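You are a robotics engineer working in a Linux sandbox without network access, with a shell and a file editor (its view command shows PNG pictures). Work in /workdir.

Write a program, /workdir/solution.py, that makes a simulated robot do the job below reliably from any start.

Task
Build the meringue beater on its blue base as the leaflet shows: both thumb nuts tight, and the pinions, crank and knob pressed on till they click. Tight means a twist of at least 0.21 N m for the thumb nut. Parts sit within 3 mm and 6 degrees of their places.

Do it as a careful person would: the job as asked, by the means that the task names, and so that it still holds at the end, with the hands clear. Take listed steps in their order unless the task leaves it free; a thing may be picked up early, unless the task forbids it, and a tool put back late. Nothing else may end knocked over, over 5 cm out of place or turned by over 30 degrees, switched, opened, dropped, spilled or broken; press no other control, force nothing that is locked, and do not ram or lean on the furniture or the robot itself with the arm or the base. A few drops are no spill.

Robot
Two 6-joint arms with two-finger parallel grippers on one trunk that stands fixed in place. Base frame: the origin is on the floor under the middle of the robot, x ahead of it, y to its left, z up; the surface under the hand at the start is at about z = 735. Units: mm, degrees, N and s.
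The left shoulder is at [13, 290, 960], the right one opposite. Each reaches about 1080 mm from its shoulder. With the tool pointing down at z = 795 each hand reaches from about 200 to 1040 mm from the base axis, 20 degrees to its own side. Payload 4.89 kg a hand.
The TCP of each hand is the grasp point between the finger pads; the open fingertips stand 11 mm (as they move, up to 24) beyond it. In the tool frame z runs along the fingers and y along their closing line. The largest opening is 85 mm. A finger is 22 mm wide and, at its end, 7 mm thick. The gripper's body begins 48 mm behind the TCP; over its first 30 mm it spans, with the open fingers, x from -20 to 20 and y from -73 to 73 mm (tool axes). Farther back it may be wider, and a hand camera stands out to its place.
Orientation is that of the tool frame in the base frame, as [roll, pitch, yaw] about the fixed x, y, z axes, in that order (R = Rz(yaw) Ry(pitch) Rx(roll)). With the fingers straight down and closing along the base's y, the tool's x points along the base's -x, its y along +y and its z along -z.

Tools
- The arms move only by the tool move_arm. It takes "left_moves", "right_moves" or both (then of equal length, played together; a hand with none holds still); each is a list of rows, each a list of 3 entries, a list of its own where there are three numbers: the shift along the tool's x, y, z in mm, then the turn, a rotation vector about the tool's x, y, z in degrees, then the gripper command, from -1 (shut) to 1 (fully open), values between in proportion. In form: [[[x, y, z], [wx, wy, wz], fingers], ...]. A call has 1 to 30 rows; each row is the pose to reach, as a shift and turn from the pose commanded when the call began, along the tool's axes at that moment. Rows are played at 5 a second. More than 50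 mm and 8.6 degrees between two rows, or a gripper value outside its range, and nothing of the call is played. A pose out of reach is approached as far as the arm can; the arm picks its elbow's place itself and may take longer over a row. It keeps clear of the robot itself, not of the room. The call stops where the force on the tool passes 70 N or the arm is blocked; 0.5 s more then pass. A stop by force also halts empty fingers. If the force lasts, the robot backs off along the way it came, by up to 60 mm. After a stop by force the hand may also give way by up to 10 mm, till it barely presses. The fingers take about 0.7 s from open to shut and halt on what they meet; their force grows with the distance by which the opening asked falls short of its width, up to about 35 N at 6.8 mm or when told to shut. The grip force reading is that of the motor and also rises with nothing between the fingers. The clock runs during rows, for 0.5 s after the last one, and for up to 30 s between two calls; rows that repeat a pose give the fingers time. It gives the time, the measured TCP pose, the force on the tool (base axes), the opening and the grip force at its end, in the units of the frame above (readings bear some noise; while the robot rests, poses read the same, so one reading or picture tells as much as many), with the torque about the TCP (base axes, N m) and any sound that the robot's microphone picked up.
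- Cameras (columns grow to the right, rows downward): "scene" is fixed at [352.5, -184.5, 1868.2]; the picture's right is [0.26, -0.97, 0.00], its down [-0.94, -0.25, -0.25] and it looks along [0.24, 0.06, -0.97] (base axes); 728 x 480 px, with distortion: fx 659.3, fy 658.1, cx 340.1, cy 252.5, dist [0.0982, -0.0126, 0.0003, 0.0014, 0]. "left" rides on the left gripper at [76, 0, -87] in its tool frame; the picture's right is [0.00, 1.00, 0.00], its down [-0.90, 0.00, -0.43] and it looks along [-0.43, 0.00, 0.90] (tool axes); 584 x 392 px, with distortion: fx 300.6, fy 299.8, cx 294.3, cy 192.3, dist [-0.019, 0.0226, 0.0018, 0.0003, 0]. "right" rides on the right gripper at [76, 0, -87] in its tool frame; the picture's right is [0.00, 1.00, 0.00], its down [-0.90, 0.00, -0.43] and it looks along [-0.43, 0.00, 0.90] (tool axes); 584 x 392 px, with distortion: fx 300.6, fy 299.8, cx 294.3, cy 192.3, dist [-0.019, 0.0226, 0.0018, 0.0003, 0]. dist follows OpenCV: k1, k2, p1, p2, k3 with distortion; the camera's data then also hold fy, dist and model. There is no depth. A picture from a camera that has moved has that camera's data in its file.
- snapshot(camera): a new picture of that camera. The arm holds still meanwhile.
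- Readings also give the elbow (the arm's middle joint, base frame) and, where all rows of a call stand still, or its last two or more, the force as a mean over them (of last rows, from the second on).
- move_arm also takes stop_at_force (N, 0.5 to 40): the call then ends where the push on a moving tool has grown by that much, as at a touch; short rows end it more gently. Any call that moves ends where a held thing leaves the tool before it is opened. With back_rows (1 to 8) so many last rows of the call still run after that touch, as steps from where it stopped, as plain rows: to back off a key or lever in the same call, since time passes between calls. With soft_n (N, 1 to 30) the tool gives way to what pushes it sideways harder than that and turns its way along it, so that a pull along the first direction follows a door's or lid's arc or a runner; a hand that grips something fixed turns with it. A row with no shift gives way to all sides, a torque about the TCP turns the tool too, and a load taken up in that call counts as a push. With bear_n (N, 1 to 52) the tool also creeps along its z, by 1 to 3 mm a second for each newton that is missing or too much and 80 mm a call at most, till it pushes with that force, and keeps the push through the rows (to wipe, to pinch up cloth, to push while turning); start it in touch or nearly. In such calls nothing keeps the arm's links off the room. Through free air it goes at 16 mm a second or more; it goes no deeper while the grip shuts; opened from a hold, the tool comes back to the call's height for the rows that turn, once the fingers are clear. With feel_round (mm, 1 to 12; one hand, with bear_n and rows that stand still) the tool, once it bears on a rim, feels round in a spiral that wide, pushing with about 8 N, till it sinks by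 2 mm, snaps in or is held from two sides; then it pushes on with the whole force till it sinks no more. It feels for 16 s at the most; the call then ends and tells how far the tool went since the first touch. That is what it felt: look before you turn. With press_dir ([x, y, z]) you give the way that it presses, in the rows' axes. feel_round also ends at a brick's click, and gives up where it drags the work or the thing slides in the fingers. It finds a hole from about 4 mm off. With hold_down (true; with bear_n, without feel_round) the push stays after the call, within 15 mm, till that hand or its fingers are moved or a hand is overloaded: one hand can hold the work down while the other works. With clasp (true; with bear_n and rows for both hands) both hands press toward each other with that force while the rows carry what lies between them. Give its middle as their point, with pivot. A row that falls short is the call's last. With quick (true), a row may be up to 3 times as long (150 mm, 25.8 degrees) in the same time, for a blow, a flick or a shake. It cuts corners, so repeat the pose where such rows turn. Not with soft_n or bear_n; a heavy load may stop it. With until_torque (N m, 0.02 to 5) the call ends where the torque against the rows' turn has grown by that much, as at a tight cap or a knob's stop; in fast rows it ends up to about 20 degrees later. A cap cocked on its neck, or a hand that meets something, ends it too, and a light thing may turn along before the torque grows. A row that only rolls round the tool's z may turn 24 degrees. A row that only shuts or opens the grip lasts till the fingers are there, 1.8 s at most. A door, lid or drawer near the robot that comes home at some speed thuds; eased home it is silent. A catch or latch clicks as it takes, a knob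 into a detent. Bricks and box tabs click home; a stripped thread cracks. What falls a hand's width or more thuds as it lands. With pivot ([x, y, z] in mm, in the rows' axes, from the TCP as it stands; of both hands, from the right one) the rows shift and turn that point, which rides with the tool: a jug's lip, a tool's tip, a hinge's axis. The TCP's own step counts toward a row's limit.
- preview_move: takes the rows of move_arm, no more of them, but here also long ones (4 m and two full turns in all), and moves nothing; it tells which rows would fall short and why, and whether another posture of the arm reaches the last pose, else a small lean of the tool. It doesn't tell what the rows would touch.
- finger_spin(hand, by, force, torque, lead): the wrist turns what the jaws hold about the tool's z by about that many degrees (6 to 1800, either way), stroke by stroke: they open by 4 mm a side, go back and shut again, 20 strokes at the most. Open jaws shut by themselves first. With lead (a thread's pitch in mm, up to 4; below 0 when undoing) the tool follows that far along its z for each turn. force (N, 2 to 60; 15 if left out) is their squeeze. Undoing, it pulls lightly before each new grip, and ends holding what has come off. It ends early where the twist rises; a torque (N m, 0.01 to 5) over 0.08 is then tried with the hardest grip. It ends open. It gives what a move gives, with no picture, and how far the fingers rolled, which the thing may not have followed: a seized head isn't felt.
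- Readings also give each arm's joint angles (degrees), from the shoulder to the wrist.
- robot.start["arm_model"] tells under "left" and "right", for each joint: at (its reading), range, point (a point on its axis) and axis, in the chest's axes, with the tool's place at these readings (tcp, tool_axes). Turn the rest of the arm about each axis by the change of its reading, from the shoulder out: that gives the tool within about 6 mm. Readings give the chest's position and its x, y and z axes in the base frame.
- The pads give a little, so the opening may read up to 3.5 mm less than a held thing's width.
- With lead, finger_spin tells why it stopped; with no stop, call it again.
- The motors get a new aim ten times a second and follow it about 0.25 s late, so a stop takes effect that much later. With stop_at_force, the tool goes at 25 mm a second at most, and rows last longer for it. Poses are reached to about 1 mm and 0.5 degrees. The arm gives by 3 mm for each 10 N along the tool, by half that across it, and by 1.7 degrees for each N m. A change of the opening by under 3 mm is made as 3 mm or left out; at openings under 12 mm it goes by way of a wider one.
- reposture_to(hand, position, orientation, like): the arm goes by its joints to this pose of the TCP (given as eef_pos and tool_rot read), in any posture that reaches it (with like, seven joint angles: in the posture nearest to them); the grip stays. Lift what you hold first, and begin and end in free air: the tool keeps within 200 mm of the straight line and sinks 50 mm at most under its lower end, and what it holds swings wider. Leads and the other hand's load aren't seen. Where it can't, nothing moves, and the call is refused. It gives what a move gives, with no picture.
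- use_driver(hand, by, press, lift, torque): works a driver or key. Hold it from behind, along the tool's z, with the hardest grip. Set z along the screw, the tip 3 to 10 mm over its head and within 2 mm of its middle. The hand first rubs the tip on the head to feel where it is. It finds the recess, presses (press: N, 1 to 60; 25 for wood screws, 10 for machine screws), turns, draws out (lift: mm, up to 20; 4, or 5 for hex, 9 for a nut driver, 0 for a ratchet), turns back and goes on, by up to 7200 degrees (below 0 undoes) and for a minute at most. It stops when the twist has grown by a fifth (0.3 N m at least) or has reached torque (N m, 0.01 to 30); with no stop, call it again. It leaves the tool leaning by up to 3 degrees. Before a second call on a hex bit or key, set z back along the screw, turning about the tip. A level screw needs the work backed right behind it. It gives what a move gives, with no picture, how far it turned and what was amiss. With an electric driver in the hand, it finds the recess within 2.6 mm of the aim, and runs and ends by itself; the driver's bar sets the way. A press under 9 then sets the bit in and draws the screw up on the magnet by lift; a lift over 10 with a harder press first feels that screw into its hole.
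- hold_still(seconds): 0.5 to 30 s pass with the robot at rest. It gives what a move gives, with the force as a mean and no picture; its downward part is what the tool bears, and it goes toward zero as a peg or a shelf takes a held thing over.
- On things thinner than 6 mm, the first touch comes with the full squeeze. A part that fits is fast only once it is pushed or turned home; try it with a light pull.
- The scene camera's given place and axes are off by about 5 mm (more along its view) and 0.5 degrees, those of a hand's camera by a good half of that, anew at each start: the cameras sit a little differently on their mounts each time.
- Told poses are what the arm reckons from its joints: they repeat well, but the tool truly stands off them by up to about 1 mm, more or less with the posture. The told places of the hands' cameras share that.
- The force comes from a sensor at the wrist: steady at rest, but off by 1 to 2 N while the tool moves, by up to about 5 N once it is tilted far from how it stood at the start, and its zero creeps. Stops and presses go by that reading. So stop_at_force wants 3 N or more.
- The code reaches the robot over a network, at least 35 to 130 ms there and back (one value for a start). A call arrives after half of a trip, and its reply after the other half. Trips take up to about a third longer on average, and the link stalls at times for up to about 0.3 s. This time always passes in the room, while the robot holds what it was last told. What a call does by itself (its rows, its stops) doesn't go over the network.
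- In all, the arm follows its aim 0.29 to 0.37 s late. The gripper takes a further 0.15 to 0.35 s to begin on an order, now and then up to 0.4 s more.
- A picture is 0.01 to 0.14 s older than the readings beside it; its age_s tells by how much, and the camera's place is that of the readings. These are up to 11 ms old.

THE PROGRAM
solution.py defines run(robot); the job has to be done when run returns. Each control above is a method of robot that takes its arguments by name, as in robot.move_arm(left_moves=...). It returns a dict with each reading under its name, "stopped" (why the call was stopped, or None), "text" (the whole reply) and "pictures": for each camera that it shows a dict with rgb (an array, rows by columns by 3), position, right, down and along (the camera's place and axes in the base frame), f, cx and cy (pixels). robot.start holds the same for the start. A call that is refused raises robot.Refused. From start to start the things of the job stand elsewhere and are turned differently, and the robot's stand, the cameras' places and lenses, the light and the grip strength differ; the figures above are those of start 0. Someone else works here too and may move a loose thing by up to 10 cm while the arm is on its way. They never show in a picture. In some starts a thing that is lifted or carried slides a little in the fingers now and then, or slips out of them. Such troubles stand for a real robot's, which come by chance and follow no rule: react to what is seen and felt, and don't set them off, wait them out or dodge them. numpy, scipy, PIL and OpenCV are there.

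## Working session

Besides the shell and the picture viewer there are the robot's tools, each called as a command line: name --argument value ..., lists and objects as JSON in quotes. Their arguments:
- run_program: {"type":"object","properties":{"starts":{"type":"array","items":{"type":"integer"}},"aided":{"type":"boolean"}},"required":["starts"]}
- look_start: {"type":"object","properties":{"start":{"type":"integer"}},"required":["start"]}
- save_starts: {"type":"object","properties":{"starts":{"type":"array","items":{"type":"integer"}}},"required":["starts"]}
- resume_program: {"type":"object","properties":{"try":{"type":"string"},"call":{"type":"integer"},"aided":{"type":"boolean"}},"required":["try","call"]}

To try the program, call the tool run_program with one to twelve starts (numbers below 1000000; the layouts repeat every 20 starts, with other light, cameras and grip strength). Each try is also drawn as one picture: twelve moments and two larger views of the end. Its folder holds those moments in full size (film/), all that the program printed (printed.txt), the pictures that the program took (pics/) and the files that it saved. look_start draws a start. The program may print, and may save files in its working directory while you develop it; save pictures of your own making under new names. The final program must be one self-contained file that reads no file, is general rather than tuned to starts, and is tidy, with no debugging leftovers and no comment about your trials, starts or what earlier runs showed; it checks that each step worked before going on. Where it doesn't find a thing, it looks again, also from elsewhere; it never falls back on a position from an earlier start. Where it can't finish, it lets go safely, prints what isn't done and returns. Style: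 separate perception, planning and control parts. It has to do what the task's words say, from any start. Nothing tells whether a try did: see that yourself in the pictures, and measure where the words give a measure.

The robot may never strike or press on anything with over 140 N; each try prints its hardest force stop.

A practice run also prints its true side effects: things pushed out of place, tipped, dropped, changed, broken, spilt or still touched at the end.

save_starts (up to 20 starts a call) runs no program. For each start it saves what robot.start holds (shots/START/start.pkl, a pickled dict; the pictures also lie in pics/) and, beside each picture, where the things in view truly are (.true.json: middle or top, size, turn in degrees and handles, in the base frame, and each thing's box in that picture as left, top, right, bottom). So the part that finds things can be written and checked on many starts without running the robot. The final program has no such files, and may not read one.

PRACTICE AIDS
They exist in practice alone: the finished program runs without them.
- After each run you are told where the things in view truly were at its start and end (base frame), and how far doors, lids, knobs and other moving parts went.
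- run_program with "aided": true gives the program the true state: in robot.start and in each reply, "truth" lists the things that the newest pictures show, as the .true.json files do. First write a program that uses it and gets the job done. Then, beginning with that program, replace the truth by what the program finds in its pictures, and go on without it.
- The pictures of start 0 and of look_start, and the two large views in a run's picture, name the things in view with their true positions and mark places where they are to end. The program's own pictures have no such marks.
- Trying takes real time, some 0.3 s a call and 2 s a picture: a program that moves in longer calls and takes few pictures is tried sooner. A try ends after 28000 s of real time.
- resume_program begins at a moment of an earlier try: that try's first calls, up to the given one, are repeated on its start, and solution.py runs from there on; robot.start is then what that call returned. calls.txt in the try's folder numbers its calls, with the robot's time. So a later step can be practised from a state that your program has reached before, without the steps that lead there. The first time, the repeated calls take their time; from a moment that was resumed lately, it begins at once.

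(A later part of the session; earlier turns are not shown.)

```bash
cd /workdir && wc -l src/*.py && cat src/40_planning.py src/45_moves.py
```

```text
    13 src/00_head.py
   243 src/10_geometry.py
   318 src/20_parts.py
   233 src/30_vision.py
   272 src/35_survey.py
   113 src/36_fallen.py
   212 src/37_scene.py
   259 src/40_planning.py
   230 src/45_moves.py
   133 src/50_control.py
   491 src/60_job.py
  2517 total
# ----------------------------------------------------------------------------
# Planning, part 1: what an arm reaches and what it would touch
# ----------------------------------------------------------------------------

ROW_SHIFT, ROW_TURN = 46.0, 8.0
FAR = 60.0                  # gaps wider than this all count the same
TRAVEL_HEIGHT = 235.0       # an empty hand's long ways pass this far above the bench
CARRY_HEIGHT = 60.0         # and a load's this far, just clear of the small parts
RAISE = np.array([0, 0, 1, 0, 0, 0])        # the arm's coordinate that only lifts the tool
BACK_OFF = 60.0             # the hand waits this far back along its fingers
STRAIGHT = 20.0             # and covers so much of that way exactly along them
TRUNK = np.array([130.0, 330.0, 905.0])     # how far the robot's body reaches ahead, aside and up


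class Arm:
    """An arm's kinematics. Its six coordinates are the azimuth of its plane, the wrist's radius and
    height in that plane, the tool's elevation in the plane and sway out of it, and the tool's roll."""

    UPPER_ARM, FOREARM, OFFSET, WRIST, HAND, STRETCH = 425.0, 392.0, 134.0, 100.0, 242.0, 811.0
    RADII = np.r_[62.0, 62, 66, 66, 66, 66, 88, 56, 54, 54, 54, 56, 60, 70]

    def __init__(self, side):
        self.side = side
        self.root = np.array([60.0, 420.0 * side, 960.0])

    @staticmethod
    def axes(azimuth, elevation):
        """Outward along the plane, across it, and along the middle link of the wrist."""
        out = np.stack([np.cos(azimuth), np.sin(azimuth), np.zeros_like(azimuth)], -1)
        return out, np.cross(UP, out), np.cos(elevation)[:, None] * out + np.sin(elevation)[:, None] * UP

    def coordinates(self, tools):
        x, z = tools[:, :3, 0], tools[:, :3, 2]
        d = tools[:, :3, 3] - self.HAND * z - self.root
        azimuth = np.arctan2(d[:, 1], d[:, 0]) + np.arcsin(self.side * self.OFFSET / np.maximum(norm(d[:, :2]), 135))
        elevation = np.arctan2(z[:, 0] * np.cos(azimuth) + z[:, 1] * np.sin(azimuth), -z[:, 2])
        out, across, link = self.axes(azimuth, elevation)
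        wrist = d - self.WRIST * link
        sway = np.arcsin(np.clip((z * across).sum(1), -1, 1))
        roll = np.arctan2((x * np.cross(z, link)).sum(1), -(x * link).sum(1))
        return np.c_[np.degrees(azimuth), (wrist * out).sum(1), wrist[:, 2], np.degrees([elevation, sway, roll]).T]

    def tools(self, q):
        out, across, link = self.axes(np.radians(q[:, 0]), np.radians(q[:, 3]))
        sway, roll = np.radians(q[:, 4:5]), np.radians(q[:, 5:6])
        z = np.cos(sway) * np.cross(across, link) + np.sin(sway) * across
        x = np.sin(roll) * np.cross(z, link) - np.cos(roll) * link
        tools = np.tile(np.eye(4), (len(q), 1, 1))
        tools[:, :3, :3] = np.stack([x, np.cross(z, x), z], -1)
        tools[:, :3, 3] = (self.root + q[:, 1:2] * out + q[:, 2:3] * UP - self.side * self.OFFSET * across
                           + self.WRIST * link + self.HAND * z)
        return tools

    def reaches(self, q, leeway=0.0):
        """Which postures are within the arm's limits. Those on the way may use some of the margin."""
        stretch = np.hypot(q[:, 1], q[:, 2])
        angles = np.c_[-self.side * q[:, 0] - 55, -56 - q[:, 3], q[:, 3] - 85, np.abs(q[:, 4:]) - (58, 168)]
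        return ((stretch <= self.STRETCH + 1.5 + leeway) & (stretch > 240 - 3 * leeway) & (q[:, 1] > 60 - 3 * leeway)
                & (angles < leeway).all(1))

    def effort(self, q):
        """How awkward postures are."""
        stretch = np.hypot(q[:, 1], q[:, 2])
        return (np.maximum(stretch - 760, 0) / 40 + stretch / 1000 + (q[:, 5] / 150) ** 4
                + np.maximum(-q[:, 3], 0) / 40 + np.abs(q[:, 4]) / 60)

    def balls(self, q):
        """The middles of balls, of sizes RADII, that cover the wrist and the forearm."""
        out, across, link = self.axes(np.radians(q[:, 0]), np.radians(q[:, 3]))
        stretch = np.hypot(q[:, 1], q[:, 2])
        cosine = (self.UPPER_ARM ** 2 + stretch ** 2 - self.FOREARM ** 2) / (2 * self.UPPER_ARM * stretch)
        rise = (np.arctan2(q[:, 2], q[:, 1]) + np.arccos(np.clip(cosine, -1, 1)))[:, None]
        elbow = self.root + self.UPPER_ARM * (np.cos(rise) * out + np.sin(rise) * UP)
        first = self.root + q[:, 1:2] * out + q[:, 2:3] * UP
        second = first - self.side * self.OFFSET * across
        third = second + self.WRIST * link
        links = [(third, second, 2), (second, first, 4), (first, elbow, 7)]
        return np.concatenate([np.linspace(*ends, axis=1, endpoint=False) for ends in links] + [elbow[:, None]], 1)

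    def drawn_in(self, q):
        """The postures with the wrist drawn in as far as the arm's length demands."""
        radius = np.minimum(q[:, 1], np.sqrt(np.maximum(self.STRETCH ** 2 - q[:, 2] ** 2, 0)))
        return np.c_[q[:, 0], radius, q[:, 2:]]

    def nearest(self, tools):
        """The tool pose, or poses, drawn in likewise."""
        return self.tools(self.drawn_in(self.coordinates(tools.reshape(-1, 4, 4)))).reshape(tools.shape)

    def backed_off(self, tools):
        return self.nearest(tools @ shift(z=-BACK_OFF))


@lru_cache(maxsize=None)
def hand_balls(opening):
    """Balls (x, y, z, radius) in the tool frame that cover the gripper and its camera."""
    y, tip = opening / 2, fingertip(opening)
    finger = [(x, y + t, tip - back, 0) for x in np.linspace(-PAD_WIDTH / 2, PAD_WIDTH / 2, 5)
              for t in (0, PAD_THICKNESS) for back in (0, 6, 14, 24, PAD_LENGTH)]
    finger += [(0, y + 6.5, tip - back, 7.5) for back in (13, 21, 29)]
    finger += [(0, y + 17, tip - 47, 18), (0, y / 2 + 30, -60, 25), (0, 45, -84, 31), (0, 15, -70, 27)]
    body = [(0, 0, -108, 45), (0, 0, -150, 48), (0, 0, -195, 50), (82, 0, -100, 30), (50, 0, -112, 23),
            (-42, 0, -102, 31)]
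    return np.vstack([finger, np.array(finger) * (1, -1, 1, 1), body])


def load_balls(kind, held):
    """The same for a thing that is held."""
    skin = kind.shape.skin[::len(kind.shape.skin) // 260 + 1]
    return np.c_[apply(held, skin), np.zeros(len(skin))]


def spread(tools, balls):
    return np.einsum('pij,nj->pni', tools[:, :3, :3], balls[:, :3]) + tools[:, None, :3, 3]


def gaps_to(bodies, points, radii):
    """For each row of balls, the least gap between them and the bodies."""
    flat, sizes = points.reshape(-1, 3), np.tile(radii, len(points))
    least = np.full(len(flat), FAR)
    for body in bodies:
        corners = apply(body.pose, body.kind.shape.corners)
        outside = np.maximum(corners.min(0) - flat, flat - corners.max(0)).max(1)
        near = np.flatnonzero(outside - sizes < least)
        if len(near):
            least[near] = np.minimum(least[near], body.distance(flat[near]) - sizes[near])
    return least.reshape(len(points), -1).min(1)


def gaps(scene, arm, tools, opening, ignore=(), leeway=0.0):
    """At each tool pose, the arm's gap to things, walls and trunk, and to the bench; -FAR out of reach."""
    q = arm.coordinates(tools)
    ok = arm.reaches(q, leeway)
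    things, bench = np.full(len(q), -FAR), np.full(len(q), -FAR)
    if ok.any():
        balls = hand_balls(round(opening))
        points = np.concatenate([spread(tools[ok], balls), arm.balls(q[ok])], 1)
        radii = np.r_[balls[:, 3], arm.RADII]
        to_trunk = norm(np.maximum(np.where((0, 1, 0), np.abs(points), points) - TRUNK, 0))
        things[ok] = np.minimum(gaps_to([b for b in scene.bodies if b not in ignore], points, radii),
                                (np.minimum(scene.bench.to_walls(points), to_trunk) - radii).min(1))
        bench[ok] = (points[..., 2] - radii).min(1) - scene.floor
    return things, bench


def distrust(scene, tools):
    """A cost for tool poses that are like those at which something has just gone wrong."""
    costs = np.zeros(len(tools))
    for T in scene.shunned:
        costs += 5 * ((np.abs(tools - T)[:, :3, :3].max((1, 2)) < 0.35) & (norm((tools - T)[:, :3, 3]) < 130))
    return costs


def load_gaps(scene, tools, load, held):
    """At each tool pose, a held body's gap to the other things and the bench."""
    points = spread(tools, load_balls(load.kind, held))
    others = [body for body in scene.bodies if body is not load]
    return np.minimum(gaps_to(others, points, np.zeros(points.shape[1])), points[..., 2].min(1) - BENCH_Z)


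class Router:
    """Finds ways for an arm with its jaws at an opening, and with what they hold."""

    def __init__(self, scene, arm, opening, load=None, held=None):
        self.scene, self.arm, self.opening, self.load, self.held = scene, arm, opening, load, held
        self.balls = np.vstack([hand_balls(round(opening))] + ([load_balls(load.kind, held)] if load else []))

    def underside(self, tools):
        """How far the lowest point of the hand or its load is above the bench."""
        return (spread(tools, self.balls)[..., 2] - self.balls[:, 3]).min(1) - BENCH_Z

    def clearance(self, tools):
        free = np.minimum(*gaps(self.scene, self.arm, tools, self.opening, [self.load], leeway=5))
        return np.minimum(free, load_gaps(self.scene, tools, self.load, self.held)) if self.load else free

    def harm(self, tools):
        """How bad a fall of the load would be: worse from high up, and near the beater or the bench's edge."""
        below = np.c_[(tools @ self.held)[:, :2, 3], np.full(len(tools), BENCH_Z)]
        room = np.minimum(self.scene.base.distance(below), self.scene.bench.to_edge(below))
        return self.underside(tools) / 40 * (3 - 2 * ramp(room, 30, 130))

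    def at_height(self, q, height):
        return q + (height - self.underside(self.arm.tools(q[None]))) * RAISE

    def lift_off(self, tool):
        """The pose just above a tool pose, a little aside if need be, from which the load rises clear of things."""
        def merit(way):
            column = np.array([shift(*(way + height * UP)) @ tool for height in range(0, 170, 12)])
            return min(self.clearance(self.arm.nearest(column)).min(), 5) - norm(way[:2]) / 10

        return self.arm.nearest(shift(*max([20 * UP, *rings((5, 20), (10, 20))], key=merit)) @ tool)

    def high_ways(self, start, goal):
        """Ways that rise, cross and sink, each as an extra cost and its corner postures."""
        ends = np.array([start, goal])
        (first, last), lowest = self.arm.coordinates(ends), self.underside(ends)
        long_way = norm((goal - start)[:2, 3]) > 160
        tops = (TRAVEL_HEIGHT, 280, 330) + ((190, 140) if long_way else (0, lowest.max(), lowest.max() + 50, 190))
        return [(100 * (long_way and top < TRAVEL_HEIGHT),
                 [first, self.at_height(first, max(top, lowest[0])), self.at_height(last, max(top, lowest[1])), last])
                for top in tops]

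    def low_ways(self, start, goal):
        """Ways that turn the load and carry it close above the bench, up to a roomy place beside the goal."""
        aside = [(*(start - goal)[:2, 3], 0), *rings((170, 0), (220, 0))]
        places = np.array([shift(*way) @ goal for way in aside])
        level = CARRY_HEIGHT + self.scene.unknown_height()
        room = np.minimum(self.clearance(places), self.clearance(shift(z=level - self.underside(places)[0]) @ places))
        costs = 5 * self.harm(places) + norm((places - start)[:, :2, 3]) / 18 + norm(np.array(aside)) / 7 - room / 2
        first, last = self.arm.coordinates(np.array([start, goal]))
        return [(0, [first, self.at_height(first, max(top, self.underside(start[None])[0])),
                     self.at_height(place, top), place, last])
                for place in [last, *self.arm.coordinates(places[np.argsort(costs)[:4]])]
                for top in (level, level + 40, level + 100)]

    def pace(self, corners, goal):
        """The cost of a way, its tool poses and the row at which each is reached; None if it is not free."""
        q = np.vstack([np.linspace(a, b, int(np.abs((b - a) / (0.7, 8, 8, 2, 2, 4)).max()) + 2)
                       for a, b in zip(corners, corners[1:])])
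        tools = self.arm.tools(self.arm.drawn_in(q))
        free = self.clearance(tools)
        leaving = norm((tools - tools[0])[:, :3, 3]) < 25
        if free[-1] <= 0 or (free < np.where(leaving, min(free[0] - 1, 3), min(free[-1] - 1, 3))).any():
            return None
        steps = np.linalg.inv(tools[:-1]) @ tools[1:]
        room = np.minimum(minimum_filter1d(free, 5), 12 + norm((tools - goal)[:, :3, 3]))
        stride = np.clip(6 + 0.9 * room[1:], 6, ROW_SHIFT)
        spans = np.maximum(norm(steps[:, :3, 3]) / stride,
                           np.degrees(Rotation.from_matrix(steps[:, :3, :3]).magnitude()) / ROW_TURN)
        weights = 1 + (self.harm(tools) + 12 * ramp(-free, -30, -10) if self.load else 2 * (free < 15))
        return spans @ weights[1:], tools, np.r_[0, np.cumsum(spans + 1e-6)]

    def rows(self, start, goal):
        """Rows that lead from one tool pose to another, slowly where they pass close to something; or None."""
        ways = self.high_ways(start, goal) + (self.low_ways(start, goal) if self.load else [])
        paced = [(extra, way) for extra, corners in ways for way in [self.pace(corners, goal)] if way]
        if not paced:
            return None
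        _, (_, tools, clock) = min(paced, key=lambda option: option[0] + option[1][0])
        at = np.interp(np.linspace(0, clock[-1], int(clock[-1]) + 2)[1:-1], clock, np.arange(len(clock)))
        return [blend(tools[int(i)], tools[int(i) + 1], i % 1) for i in at] + [goal]


def viewpoints(scene, arm, point, distance, marks=None, ignore=()):
    """Tool poses, the best first, from which the open hand's camera sees a point and the marks round it."""
    azimuth = np.degrees(np.arctan2(*(point - arm.root)[1::-1]))
    sight = (turn(y=10) @ NOMINAL_MOUNT)[:3, 2]
    options = [(lean, farther, turn(z=azimuth) @ turn(y=-lean) @ turn(z=roll) @ turn(y=180))
               for lean in (0, 15, 30) for farther in (1, 1.3, 1.7) for roll in range(-150, 151, 30)]
    tools = np.array([shift(*point) @ T @ shift(*(-sight * distance * farther - NOMINAL_MOUNT[:3, 3]))
                      for _, farther, T in options])
    free = np.min([gaps(scene, arm, tools, opening) for opening in (0, FULL_OPENING / 2, FULL_OPENING)], axis=(0, 1))
    costs = (np.array([lean / 20 + 4 * (farther - 1) for lean, farther, _ in options])
             + arm.effort(arm.coordinates(tools)) + np.maximum(30 - free, 0) / 8 + distrust(scene, tools))
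    chosen = [i for i in np.argsort(costs) if free[i] > 12][:24]
    marks = point[None] if marks is None else marks
    others = [body for body in scene.bodies if body not in ignore]
    for i in chosen:
        costs[i] += 12 * (1 - in_sight((tools[i] @ NOMINAL_MOUNT)[:3, 3], marks, others).mean())
    return [(costs[i], tools[i]) for i in sorted(chosen, key=lambda i: costs[i])]
# ----------------------------------------------------------------------------
# Planning, part 2: which hand takes a part how, and where it is set down between
# ----------------------------------------------------------------------------

REGRIP_COST = 7.0
AWKWARD = 8.0               # the cost of a stance with hardly any room or reach to spare


@dataclass(eq=False)
class Spot:
    """A pose for a part, and the height from which it is lowered there."""
    pose: np.ndarray
    rise: float = 20.0
    seat: bool = False
    risk: float = 0.0
    settled: np.ndarray = None      # the pose that it falls into, where that is another one


@dataclass(eq=False)
class Move:
    """One carry of a part."""
    cost: float
    body: Body
    arm: Arm
    grip: Grip
    pick: np.ndarray
    spot: Spot


def cheapest(moves):
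    return min((move for move in moves if move and np.isfinite(move.cost)), key=lambda move: move.cost, default=None)


def stance(scene, arm, body, spot, grip, ignore=()):
    """The cost and the tool pose of the best way to hold a part at a spot, or (inf, None)."""
    spins = np.arange(0, 360, 15) if body.kind.round or grip.width == 0 else (0,)
    tools = np.array([spot.pose @ turn(z=spin) for spin in spins]) @ inverse(grip.held)
    lifted = [shift(z=spot.rise * t) @ tools for t in (0.5, 1)]
    usable = arm.reaches(arm.coordinates(tools)) & arm.reaches(arm.coordinates(lifted[1])) & (tools[:, 2, 2] < -0.4)
    tools, lifted = tools[usable], [poses[usable] for poses in lifted]
    if not len(tools):
        return np.inf, None
    ignore = [body, *ignore]
    ways = [(tools @ shift(z=-back), grip.opening) for back in (STRAIGHT / 2, STRAIGHT)]
    ways += [(arm.nearest(tools @ shift(z=-back)), grip.opening) for back in (2 * STRAIGHT, BACK_OFF)]
    ways += [(tools @ shift(z=fingertip(grip.width) - fingertip(grip.opening)), grip.opening), (tools, grip.width)]
    ways += [(poses, grip.width) for poses in lifted]
    found = np.array([gaps(scene, arm, poses, opening, ignore) for poses, opening in ways])
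    things, bench = found[:, 0].min(0), found[:, 1].min(0)
    costs = (arm.effort(arm.coordinates(lifted[1])) + np.degrees(np.arccos(-tools[:, 2, 2].clip(-1, 1))) / 25
             + 8 * np.maximum(1 - things / 14, 0) ** 2 + np.maximum(1 - things / FAR, 0) + distrust(scene, tools))
    costs[(things < 0.5) | (bench < 0.7)] = np.inf
    if not np.isfinite(costs).any():
        return np.inf, None
    return costs.min() + spot.seat * grip.lean / 12, tools[costs.argmin()]


def lifts_freely(scene, body, ignore=()):
    """Whether no loose part lies on a body, or stands where it would be brushed on the way up."""
    heights = np.r_[6, 12, np.arange(20, 150, 8)]
    points = spread(np.array([shift(z=height) for height in heights]), load_balls(body.kind, body.pose))
    others = [b for b in scene.bodies if b is not body and b not in ignore and b.loose]
    return (gaps_to(others, points, np.zeros(points.shape[1])) > np.where(heights < 20, 0, 4)).all()


def free_places(scene, body, count=3):
    """Roomy points of the bench, within easy reach of both hands and apart from each other."""
    grid = np.array([(x, y, BENCH_Z) for x in np.arange(360, 900, 20.0) for y in np.arange(-420, 421, 20.0)])
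    columns = grid[:, None] + np.outer([4, 12, 20, 50, 120], UP)
    room = scene.bench.to_edge(grid) - 30
    for other in scene.bodies:
        if other is not body:
            room = np.minimum(room, other.distance(columns.reshape(-1, 3)).reshape(len(grid), -1).min(1))
    low, high = body.kind.shape.bounds
    room = room - (high - low)[:2].max() / 2
    merit = np.where(room > 25, np.minimum(room, 90) - 0.12 * norm(grid[:, :2] - (560, 0)), -np.inf)
    places = []
    while len(places) < count and np.isfinite(merit.max()):
        places.append(grid[merit.argmax()])
        merit[norm(grid - places[-1]) < 150] = -np.inf
    return places


def bench_spots(scene, body):
    """Where and how a part could be set down to be taken anew."""
    spots, shape = [], body.kind.shape
    tumbles = body.kind.tumbles if body.kind in scene.fallen else []
    rests = [rest for rest in body.kind.rests + tumbles if rest.risk is not None]
    for place, rest, angle in product(free_places(scene, body), rests, (0, 90, 180, 270)):
        for tip in rest.tips:
            if angle and body.kind.round and tilt(rest.pose) + abs(tip) < 10:
                continue
            settled = shift(*place) @ turn(z=angle) @ rest.pose
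            raised = shift(z=-apply(turn(x=tip), shape.skin)[:, 2].min()) @ turn(x=tip)
            spots.append(Spot(settled @ raised, risk=rest.risk, settled=settled if tip else None))
    return spots


def next_move(scene, arms, body, seat, aside=False, ignore=()):
    """The first carry of the cheapest series that brings a part to its seat, or None.
    With `aside`, that first carry ends on the bench."""
    if not lifts_freely(scene, body, ignore):
        return None
    kind, here = body.kind, Spot(body.pose)
    holds = list(product(arms, kind.grips + (kind.turning if kind in scene.fallen else [])))

    def table(spot):
        return np.array([np.inf if spot.seat and grip not in kind.grips
                         else stance(scene, arm, body, spot, grip, ignore)[0] + grip.risk / 2 for arm, grip in holds])

    if table(here).min() > AWKWARD:
        holds += [(arm, form) for arm, grip in product(arms, kind.grips + kind.turning) for form in grip.cramped()
                  if np.isfinite(stance(scene, arm, body, here, form, ignore)[0])]
    picks = table(here)
    if not np.isfinite(picks).any():
        return None
    spots, tables, onward = [seat], [table(seat)], np.zeros(1)
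    if aside or (picks + tables[0]).min() > REGRIP_COST + 4:
        spots += bench_spots(scene, body)
        tables += [table(spot) for spot in spots[1:]]
        leaving = [t if spot.settled is None else table(Spot(spot.settled)) for t, spot in zip(tables, spots)]
        carries = (np.array(leaving)[:, None] + np.array(tables)).min(2)
        carries += np.array([REGRIP_COST + spot.risk for spot in spots])[:, None]
        onward = np.r_[0, np.full(len(spots) - 1, 1000.0 if aside else np.inf)]
        for _ in range(3):
            onward = np.minimum(onward, (carries + onward).min(1))
        if aside:
            onward[0] = np.inf
    costs = picks + np.array(tables) + onward[:, None]
    if not np.isfinite(costs).any():
        return None
    spot, hold = np.unravel_index(costs.argmin(), costs.shape)
    arm, grip = holds[hold]
    return Move(costs.min(), body, arm, grip, stance(scene, arm, body, here, grip, ignore)[1], spots[spot])


def blocker(scene, arms, body, seat):
    """The loose part that has to be moved before this one can be brought to its seat, or None."""
    near = [other for other in scene.bodies if other is not body and other.loose]
    near.sort(key=lambda other: other.distance(apply(body.pose, body.kind.shape.skin)).min())
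    for count in range(1, 4):
        if next_move(scene, arms, body, seat, ignore=near[:count]):
            return near[count - 1]
    return None


def move_aside(scene, arms, body):
    """A carry that takes a part to a free place on the bench, or None."""
    step = next(step for step in STEPS if step.kind is body.kind)
    return next_move(scene, arms, body, Spot(scene.base.pose @ shift(*step.seat), step.rise, seat=True), aside=True)


def plan_drag(scene, arms, body):
    """A slide of a flat part, under the shut fingertips, to a place with room round it; or None."""
    others, moves = [other for other in scene.bodies if other is not body], []
    for arm in arms if body.kind.drag else ():
        cost, tool = stance(scene, arm, body, Spot(body.pose), body.kind.drag)
        for distance, angle in product((30, 50, 80, 120), range(0, 360, 20)) if tool is not None else ():
            path = np.array([shift(*apply(turn(z=angle), (way, 0, 0))) for way in np.linspace(0, distance, 13)])
            points = spread(path, load_balls(body.kind, body.pose))
            free = gaps_to(others, points, np.zeros(points.shape[1]))
            if (free.min() > min(free[0], 3) - 0.5 and free[-1] > 15 and scene.bench.to_edge(points).min() > 30
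                    and gaps(scene, arm, path @ tool, 0, [body])[0].min() > 1):
                moves.append(Move(cost + distance / 20 - min(free[-1], 40) / 5, body, arm, body.kind.drag, tool,
                                  Spot(path[-1] @ body.pose, rise=0)))
    return cheapest(moves)


def plan_step(scene, arms, step):
    """The next carry toward a step of the leaflet, or None."""
    seat = Spot(scene.seat(step), step.rise, seat=True)
    parts = [body for body in scene.all(step.kind) if body.loose]
    blockers = filter(None, (blocker(scene, arms, body, seat) for body in parts))
    return (cheapest(next_move(scene, arms, body, seat) for body in parts)
            or cheapest(move_aside(scene, arms, body) for body in blockers)
            or cheapest(plan_drag(scene, arms, body) for body in parts))


def hemmed_in(scene, arms):
    """The parts that would be hard to take once the beater has grown beside them."""
    result = []
    for body in scene.bodies:
        turns = [index for index, step in enumerate(STEPS) if step.kind is body.kind]
        if turns and norm((body.middle - scene.base.middle)[:2]) < 220:
            later = copy(scene)
            later.bodies = [other for other in scene.bodies if not other.loose]
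            later.bodies += [Body(step.kind, scene.base.pose @ shift(*step.seat)) for step in STEPS[:turns[-1]]]
            if all(stance(later, arm, body, Spot(body.pose), grip)[0] > AWKWARD
                   for arm, grip in product(arms, body.kind.grips)):
                result.append(body)
    return result


def out_of_reach(arms, base):
    """How far the base's pose puts the farthest press or turn beyond the reach of an upright hand."""
    tools = np.array([base @ shift(*step.seat) @ shift(z=step.rise + 2) @ inverse(grip.held)
                      for step in STEPS for grip in (step.press, step.screw) if grip])
    return np.min([norm(arm.coordinates(tools)[:, 1:3]) - arm.STRETCH for arm in arms], axis=0).max()


def tow_goal(scene, arms):
    """The nearest pose of the base in which all of the beater is within reach."""
    for distance, angle in product(range(4, 150, 2), (0, 15, -15, 30, -30, 45, -45)):
        goal = shift(*apply(turn(z=angle), (-distance, 0, 0))) @ scene.base.pose
        if out_of_reach(arms, goal) < -4:
            break
    return goal


def plan_tow(scene, arms, goal):
    """A pull on the post that is farthest from its place at the goal, or on the leading one; or None."""
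    base, moves = scene.base, []
    for arm, grip in product(arms, BASE.grips):
        post, tool = apply(base.pose, grip.point), base.pose @ inverse(grip.held)
        way = (apply(goal, grip.point) - post) * (1, 1, 0)
        spot = Spot(shift(*way) @ base.pose, rise=0)
        if abs(tool[:3, 1] @ unit(way)) > 0.8 and gaps(scene, arm, tool[None], grip.opening)[0] > 2:
            cost = stance(scene, arm, base, Spot(base.pose), grip)[0] + stance(scene, arm, base, spot, grip)[0]
            moves.append(Move(cost - norm(way) - 0.1 * (post - base.middle) @ unit(way), base, arm, grip, tool, spot))
    return cheapest(moves)


def plan_hold(scene, arms, step, choice):
    """The best of the given grips on a part that is on the beater, with its arm and tool pose; or None."""
    body, moves = scene.built[step.name], []
    spot = Spot(shift(*body.pose[:3, 3]) @ turn(z=heading(body.pose)), rise=5, seat=True)
    for arm, grip in product(arms, choice):
        cost, tool = stance(scene, arm, body, spot, grip, [scene.built.get(step.host)])
        moves.append(Move(cost + grip.risk, body, arm, grip, tool, spot))
    return cheapest(moves)
```

```bash
cd /workdir && cat src/50_control.py && cat src/00_head.py && cat ed.py
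```

```text
# ----------------------------------------------------------------------------
# Control: one arm with its gripper and camera
# ----------------------------------------------------------------------------

ROWS_PER_CALL = 30
TOUCH = 6.0                 # N; a guarded move ends at this push
PRESS_FORCES = (20, 30, 40, 47, 52)
NUT_TORQUE, NUT_PITCH = 0.3, 1.25


class Trouble(Exception):
    """Something did not go as planned."""


class Slip(Trouble):
    """What the hand held has left it."""


class Hand:
    def __init__(self, robot, name, side):
        self.robot, self.name, self.arm = robot, name, Arm(side)
        self.mount, self.mount_quality = NOMINAL_MOUNT, 0.0
        self.load = self.grip = self.held = None
        self.clicked = False
        self.read(robot.start)
        self.opening = FULL_OPENING

    def read(self, reply):
        angles = reply[f'{self.name}_tool_rot']
        self.tool = pose(reply[f'{self.name}_eef_pos'], Rotation.from_euler('xyz', angles, degrees=True).as_matrix())
        self.width = reply[f'{self.name}_width']
        self.force = np.array(reply[f'{self.name}_ft_force'])
        self.stopped = reply.get('stopped')
        self.clicked |= any(sound in str(reply.get('heard')) for sound in ('snap', 'click'))
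        if self.load:
            self.load.pose = self.tool @ self.held

    def holds(self, grip):
        return max(grip.width - 4, 1) < self.width < grip.width + 3

    def play(self, poses, **options):
        """Moves through closely spaced poses. Returns whether it got to the last one."""
        fingers = float(np.clip(2 * self.opening / FULL_OPENING - 1, -1, 1))
        for first in range(0, len(poses), ROWS_PER_CALL):
            steps = [inverse(self.tool) @ T for T in poses[first:first + ROWS_PER_CALL]]
            rows = [[step[:3, 3].tolist(), rotation_vector(step).tolist(), fingers] for step in steps]
            self.read(self.robot.move_arm(**{f'{self.name}_moves': rows}, **options))
            if self.load and not self.holds(self.grip):
                raise Slip(f'the {self.load.kind.name} slipped out of the fingers')
            if self.stopped:
                return False
        return True

    def rows_to(self, target, step):
        way = inverse(self.tool) @ target
        count = int(max(norm(way[:3, 3]) / step, norm(rotation_vector(way)) / ROW_TURN)) + 1
        return [blend(self.tool, target, (k + 1) / count) for k in range(count)]

    def off(self, target):
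        return norm((target - self.tool)[:3, 3])

    def follow(self, rows):
        """Moves through rows that should touch nothing, and comes to rest."""
        arrived = self.play(rows + rows[-1:])
        if arrived and self.off(rows[-1]) > 1.5:
            arrived = self.play([self.tool] * 2) and self.play(self.rows_to(rows[-1], 8))
        if not arrived or self.off(rows[-1]) > 4:
            raise Trouble(f'the {self.name} hand was held up on its way')

    def move(self, target, step=8.0):
        self.follow(self.rows_to(target, step))

    def feel(self, target, step=4.0, force=TOUCH):
        """Moves straight toward a pose until it touches something. Returns how far short it stays."""
        self.play(self.rows_to(target, step) + [target], stop_at_force=force)
        return self.off(target)

    def bear(self, force, rows=6, **options):
        """Pushes straight down with a force."""
        self.play([self.tool] * rows, bear_n=force, press_dir=(-UP @ self.tool[:3, :3]).tolist(), **options)

    def sink(self, force):
        """Pushes straight down with a force for as long as the tool gives way."""
        for _ in range(8):
            before = self.tool[2, 3]
            self.bear(force)
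            if before - self.tool[2, 3] < 2:
                break

    def slide(self, way):
        """Moves sideways while it bears on what lies under the fingertips."""
        self.play([self.tool] * 3 + self.rows_to(shift(*way) @ self.tool, 4), bear_n=8)

    def set_jaws(self, opening):
        if abs(opening - self.opening) > 1:
            self.opening = opening
            self.play([self.tool] * 3)

    def take(self, body, grip):
        """Shuts the fingers on a body, which centres it between them."""
        x, _, z = apply(inverse(self.tool) @ body.pose, grip.point) - apply(grip.held, grip.point)
        self.set_jaws(0)
        if not self.holds(grip):
            raise Trouble(f'the fingers missed the {body.kind.name}')
        self.load, self.grip, self.held = body, grip, shift(x, 0, z) @ grip.held

    def let_go(self):
        self.load = None
        self.set_jaws(self.grip.opening)

    def press_home(self):
        """Pushes harder and harder until something has clicked."""
        for force in PRESS_FORCES:
            self.bear(force, rows=8)
            if self.clicked:
                break

    def spin(self, degrees):
        """Screws down what lies between the fingers. Returns whether it came tight."""
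        self.read(self.robot.finger_spin(hand=self.name, by=degrees, force=15, torque=NUT_TORQUE, lead=NUT_PITCH))
        self.opening = self.width
        return 'torque' in (self.stopped or '')

    def shoot(self):
        data = self.robot.snapshot(camera=self.name)['pictures'][self.name]
        return Picture(data, self.tool, self.mount, self.width)

    def calibrate(self, pictures):
        """Learns how the camera sits from pictures of the open hand, and returns them corrected."""
        mount, quality = find_mount([picture.data for picture in pictures])
        if quality > self.mount_quality:
            self.mount, self.mount_quality = mount, quality
        return [Picture(picture.data, picture.tool, self.mount, picture.opening) for picture in pictures]
"""Builds the meringue beater on its base, in the order of the leaflet."""

from contextlib import suppress
from copy import copy
from dataclasses import dataclass, field, replace
from functools import cached_property, lru_cache
from itertools import product

import cv2
import numpy as np
from scipy.ndimage import label, median_filter, minimum_filter1d
from scipy.spatial import ConvexHull
from scipy.spatial.transform import Rotation
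def sub(f,a,b,n=1):
    import glob
    f=glob.glob(f'/workdir/src/{f}*')[0] if f[0].isdigit() else f
    s=open(f).read(); assert s.count(a)>=1,(f,a); assert n==0 or s.count(a)==1,('many',f,a); open(f,'w').write(s.replace(a,b))
def between(f,a,b,new):
    """replace from the start of a up to (not including) b; b=None: to the end"""
    import glob
    f=glob.glob(f'/workdir/src/{f}*')[0] if f[0].isdigit() else f
    s=open(f).read(); i=s.index(a); j=len(s) if b is None else s.index(b,i+1); open(f,'w').write(s[:i]+new+s[j:])
```

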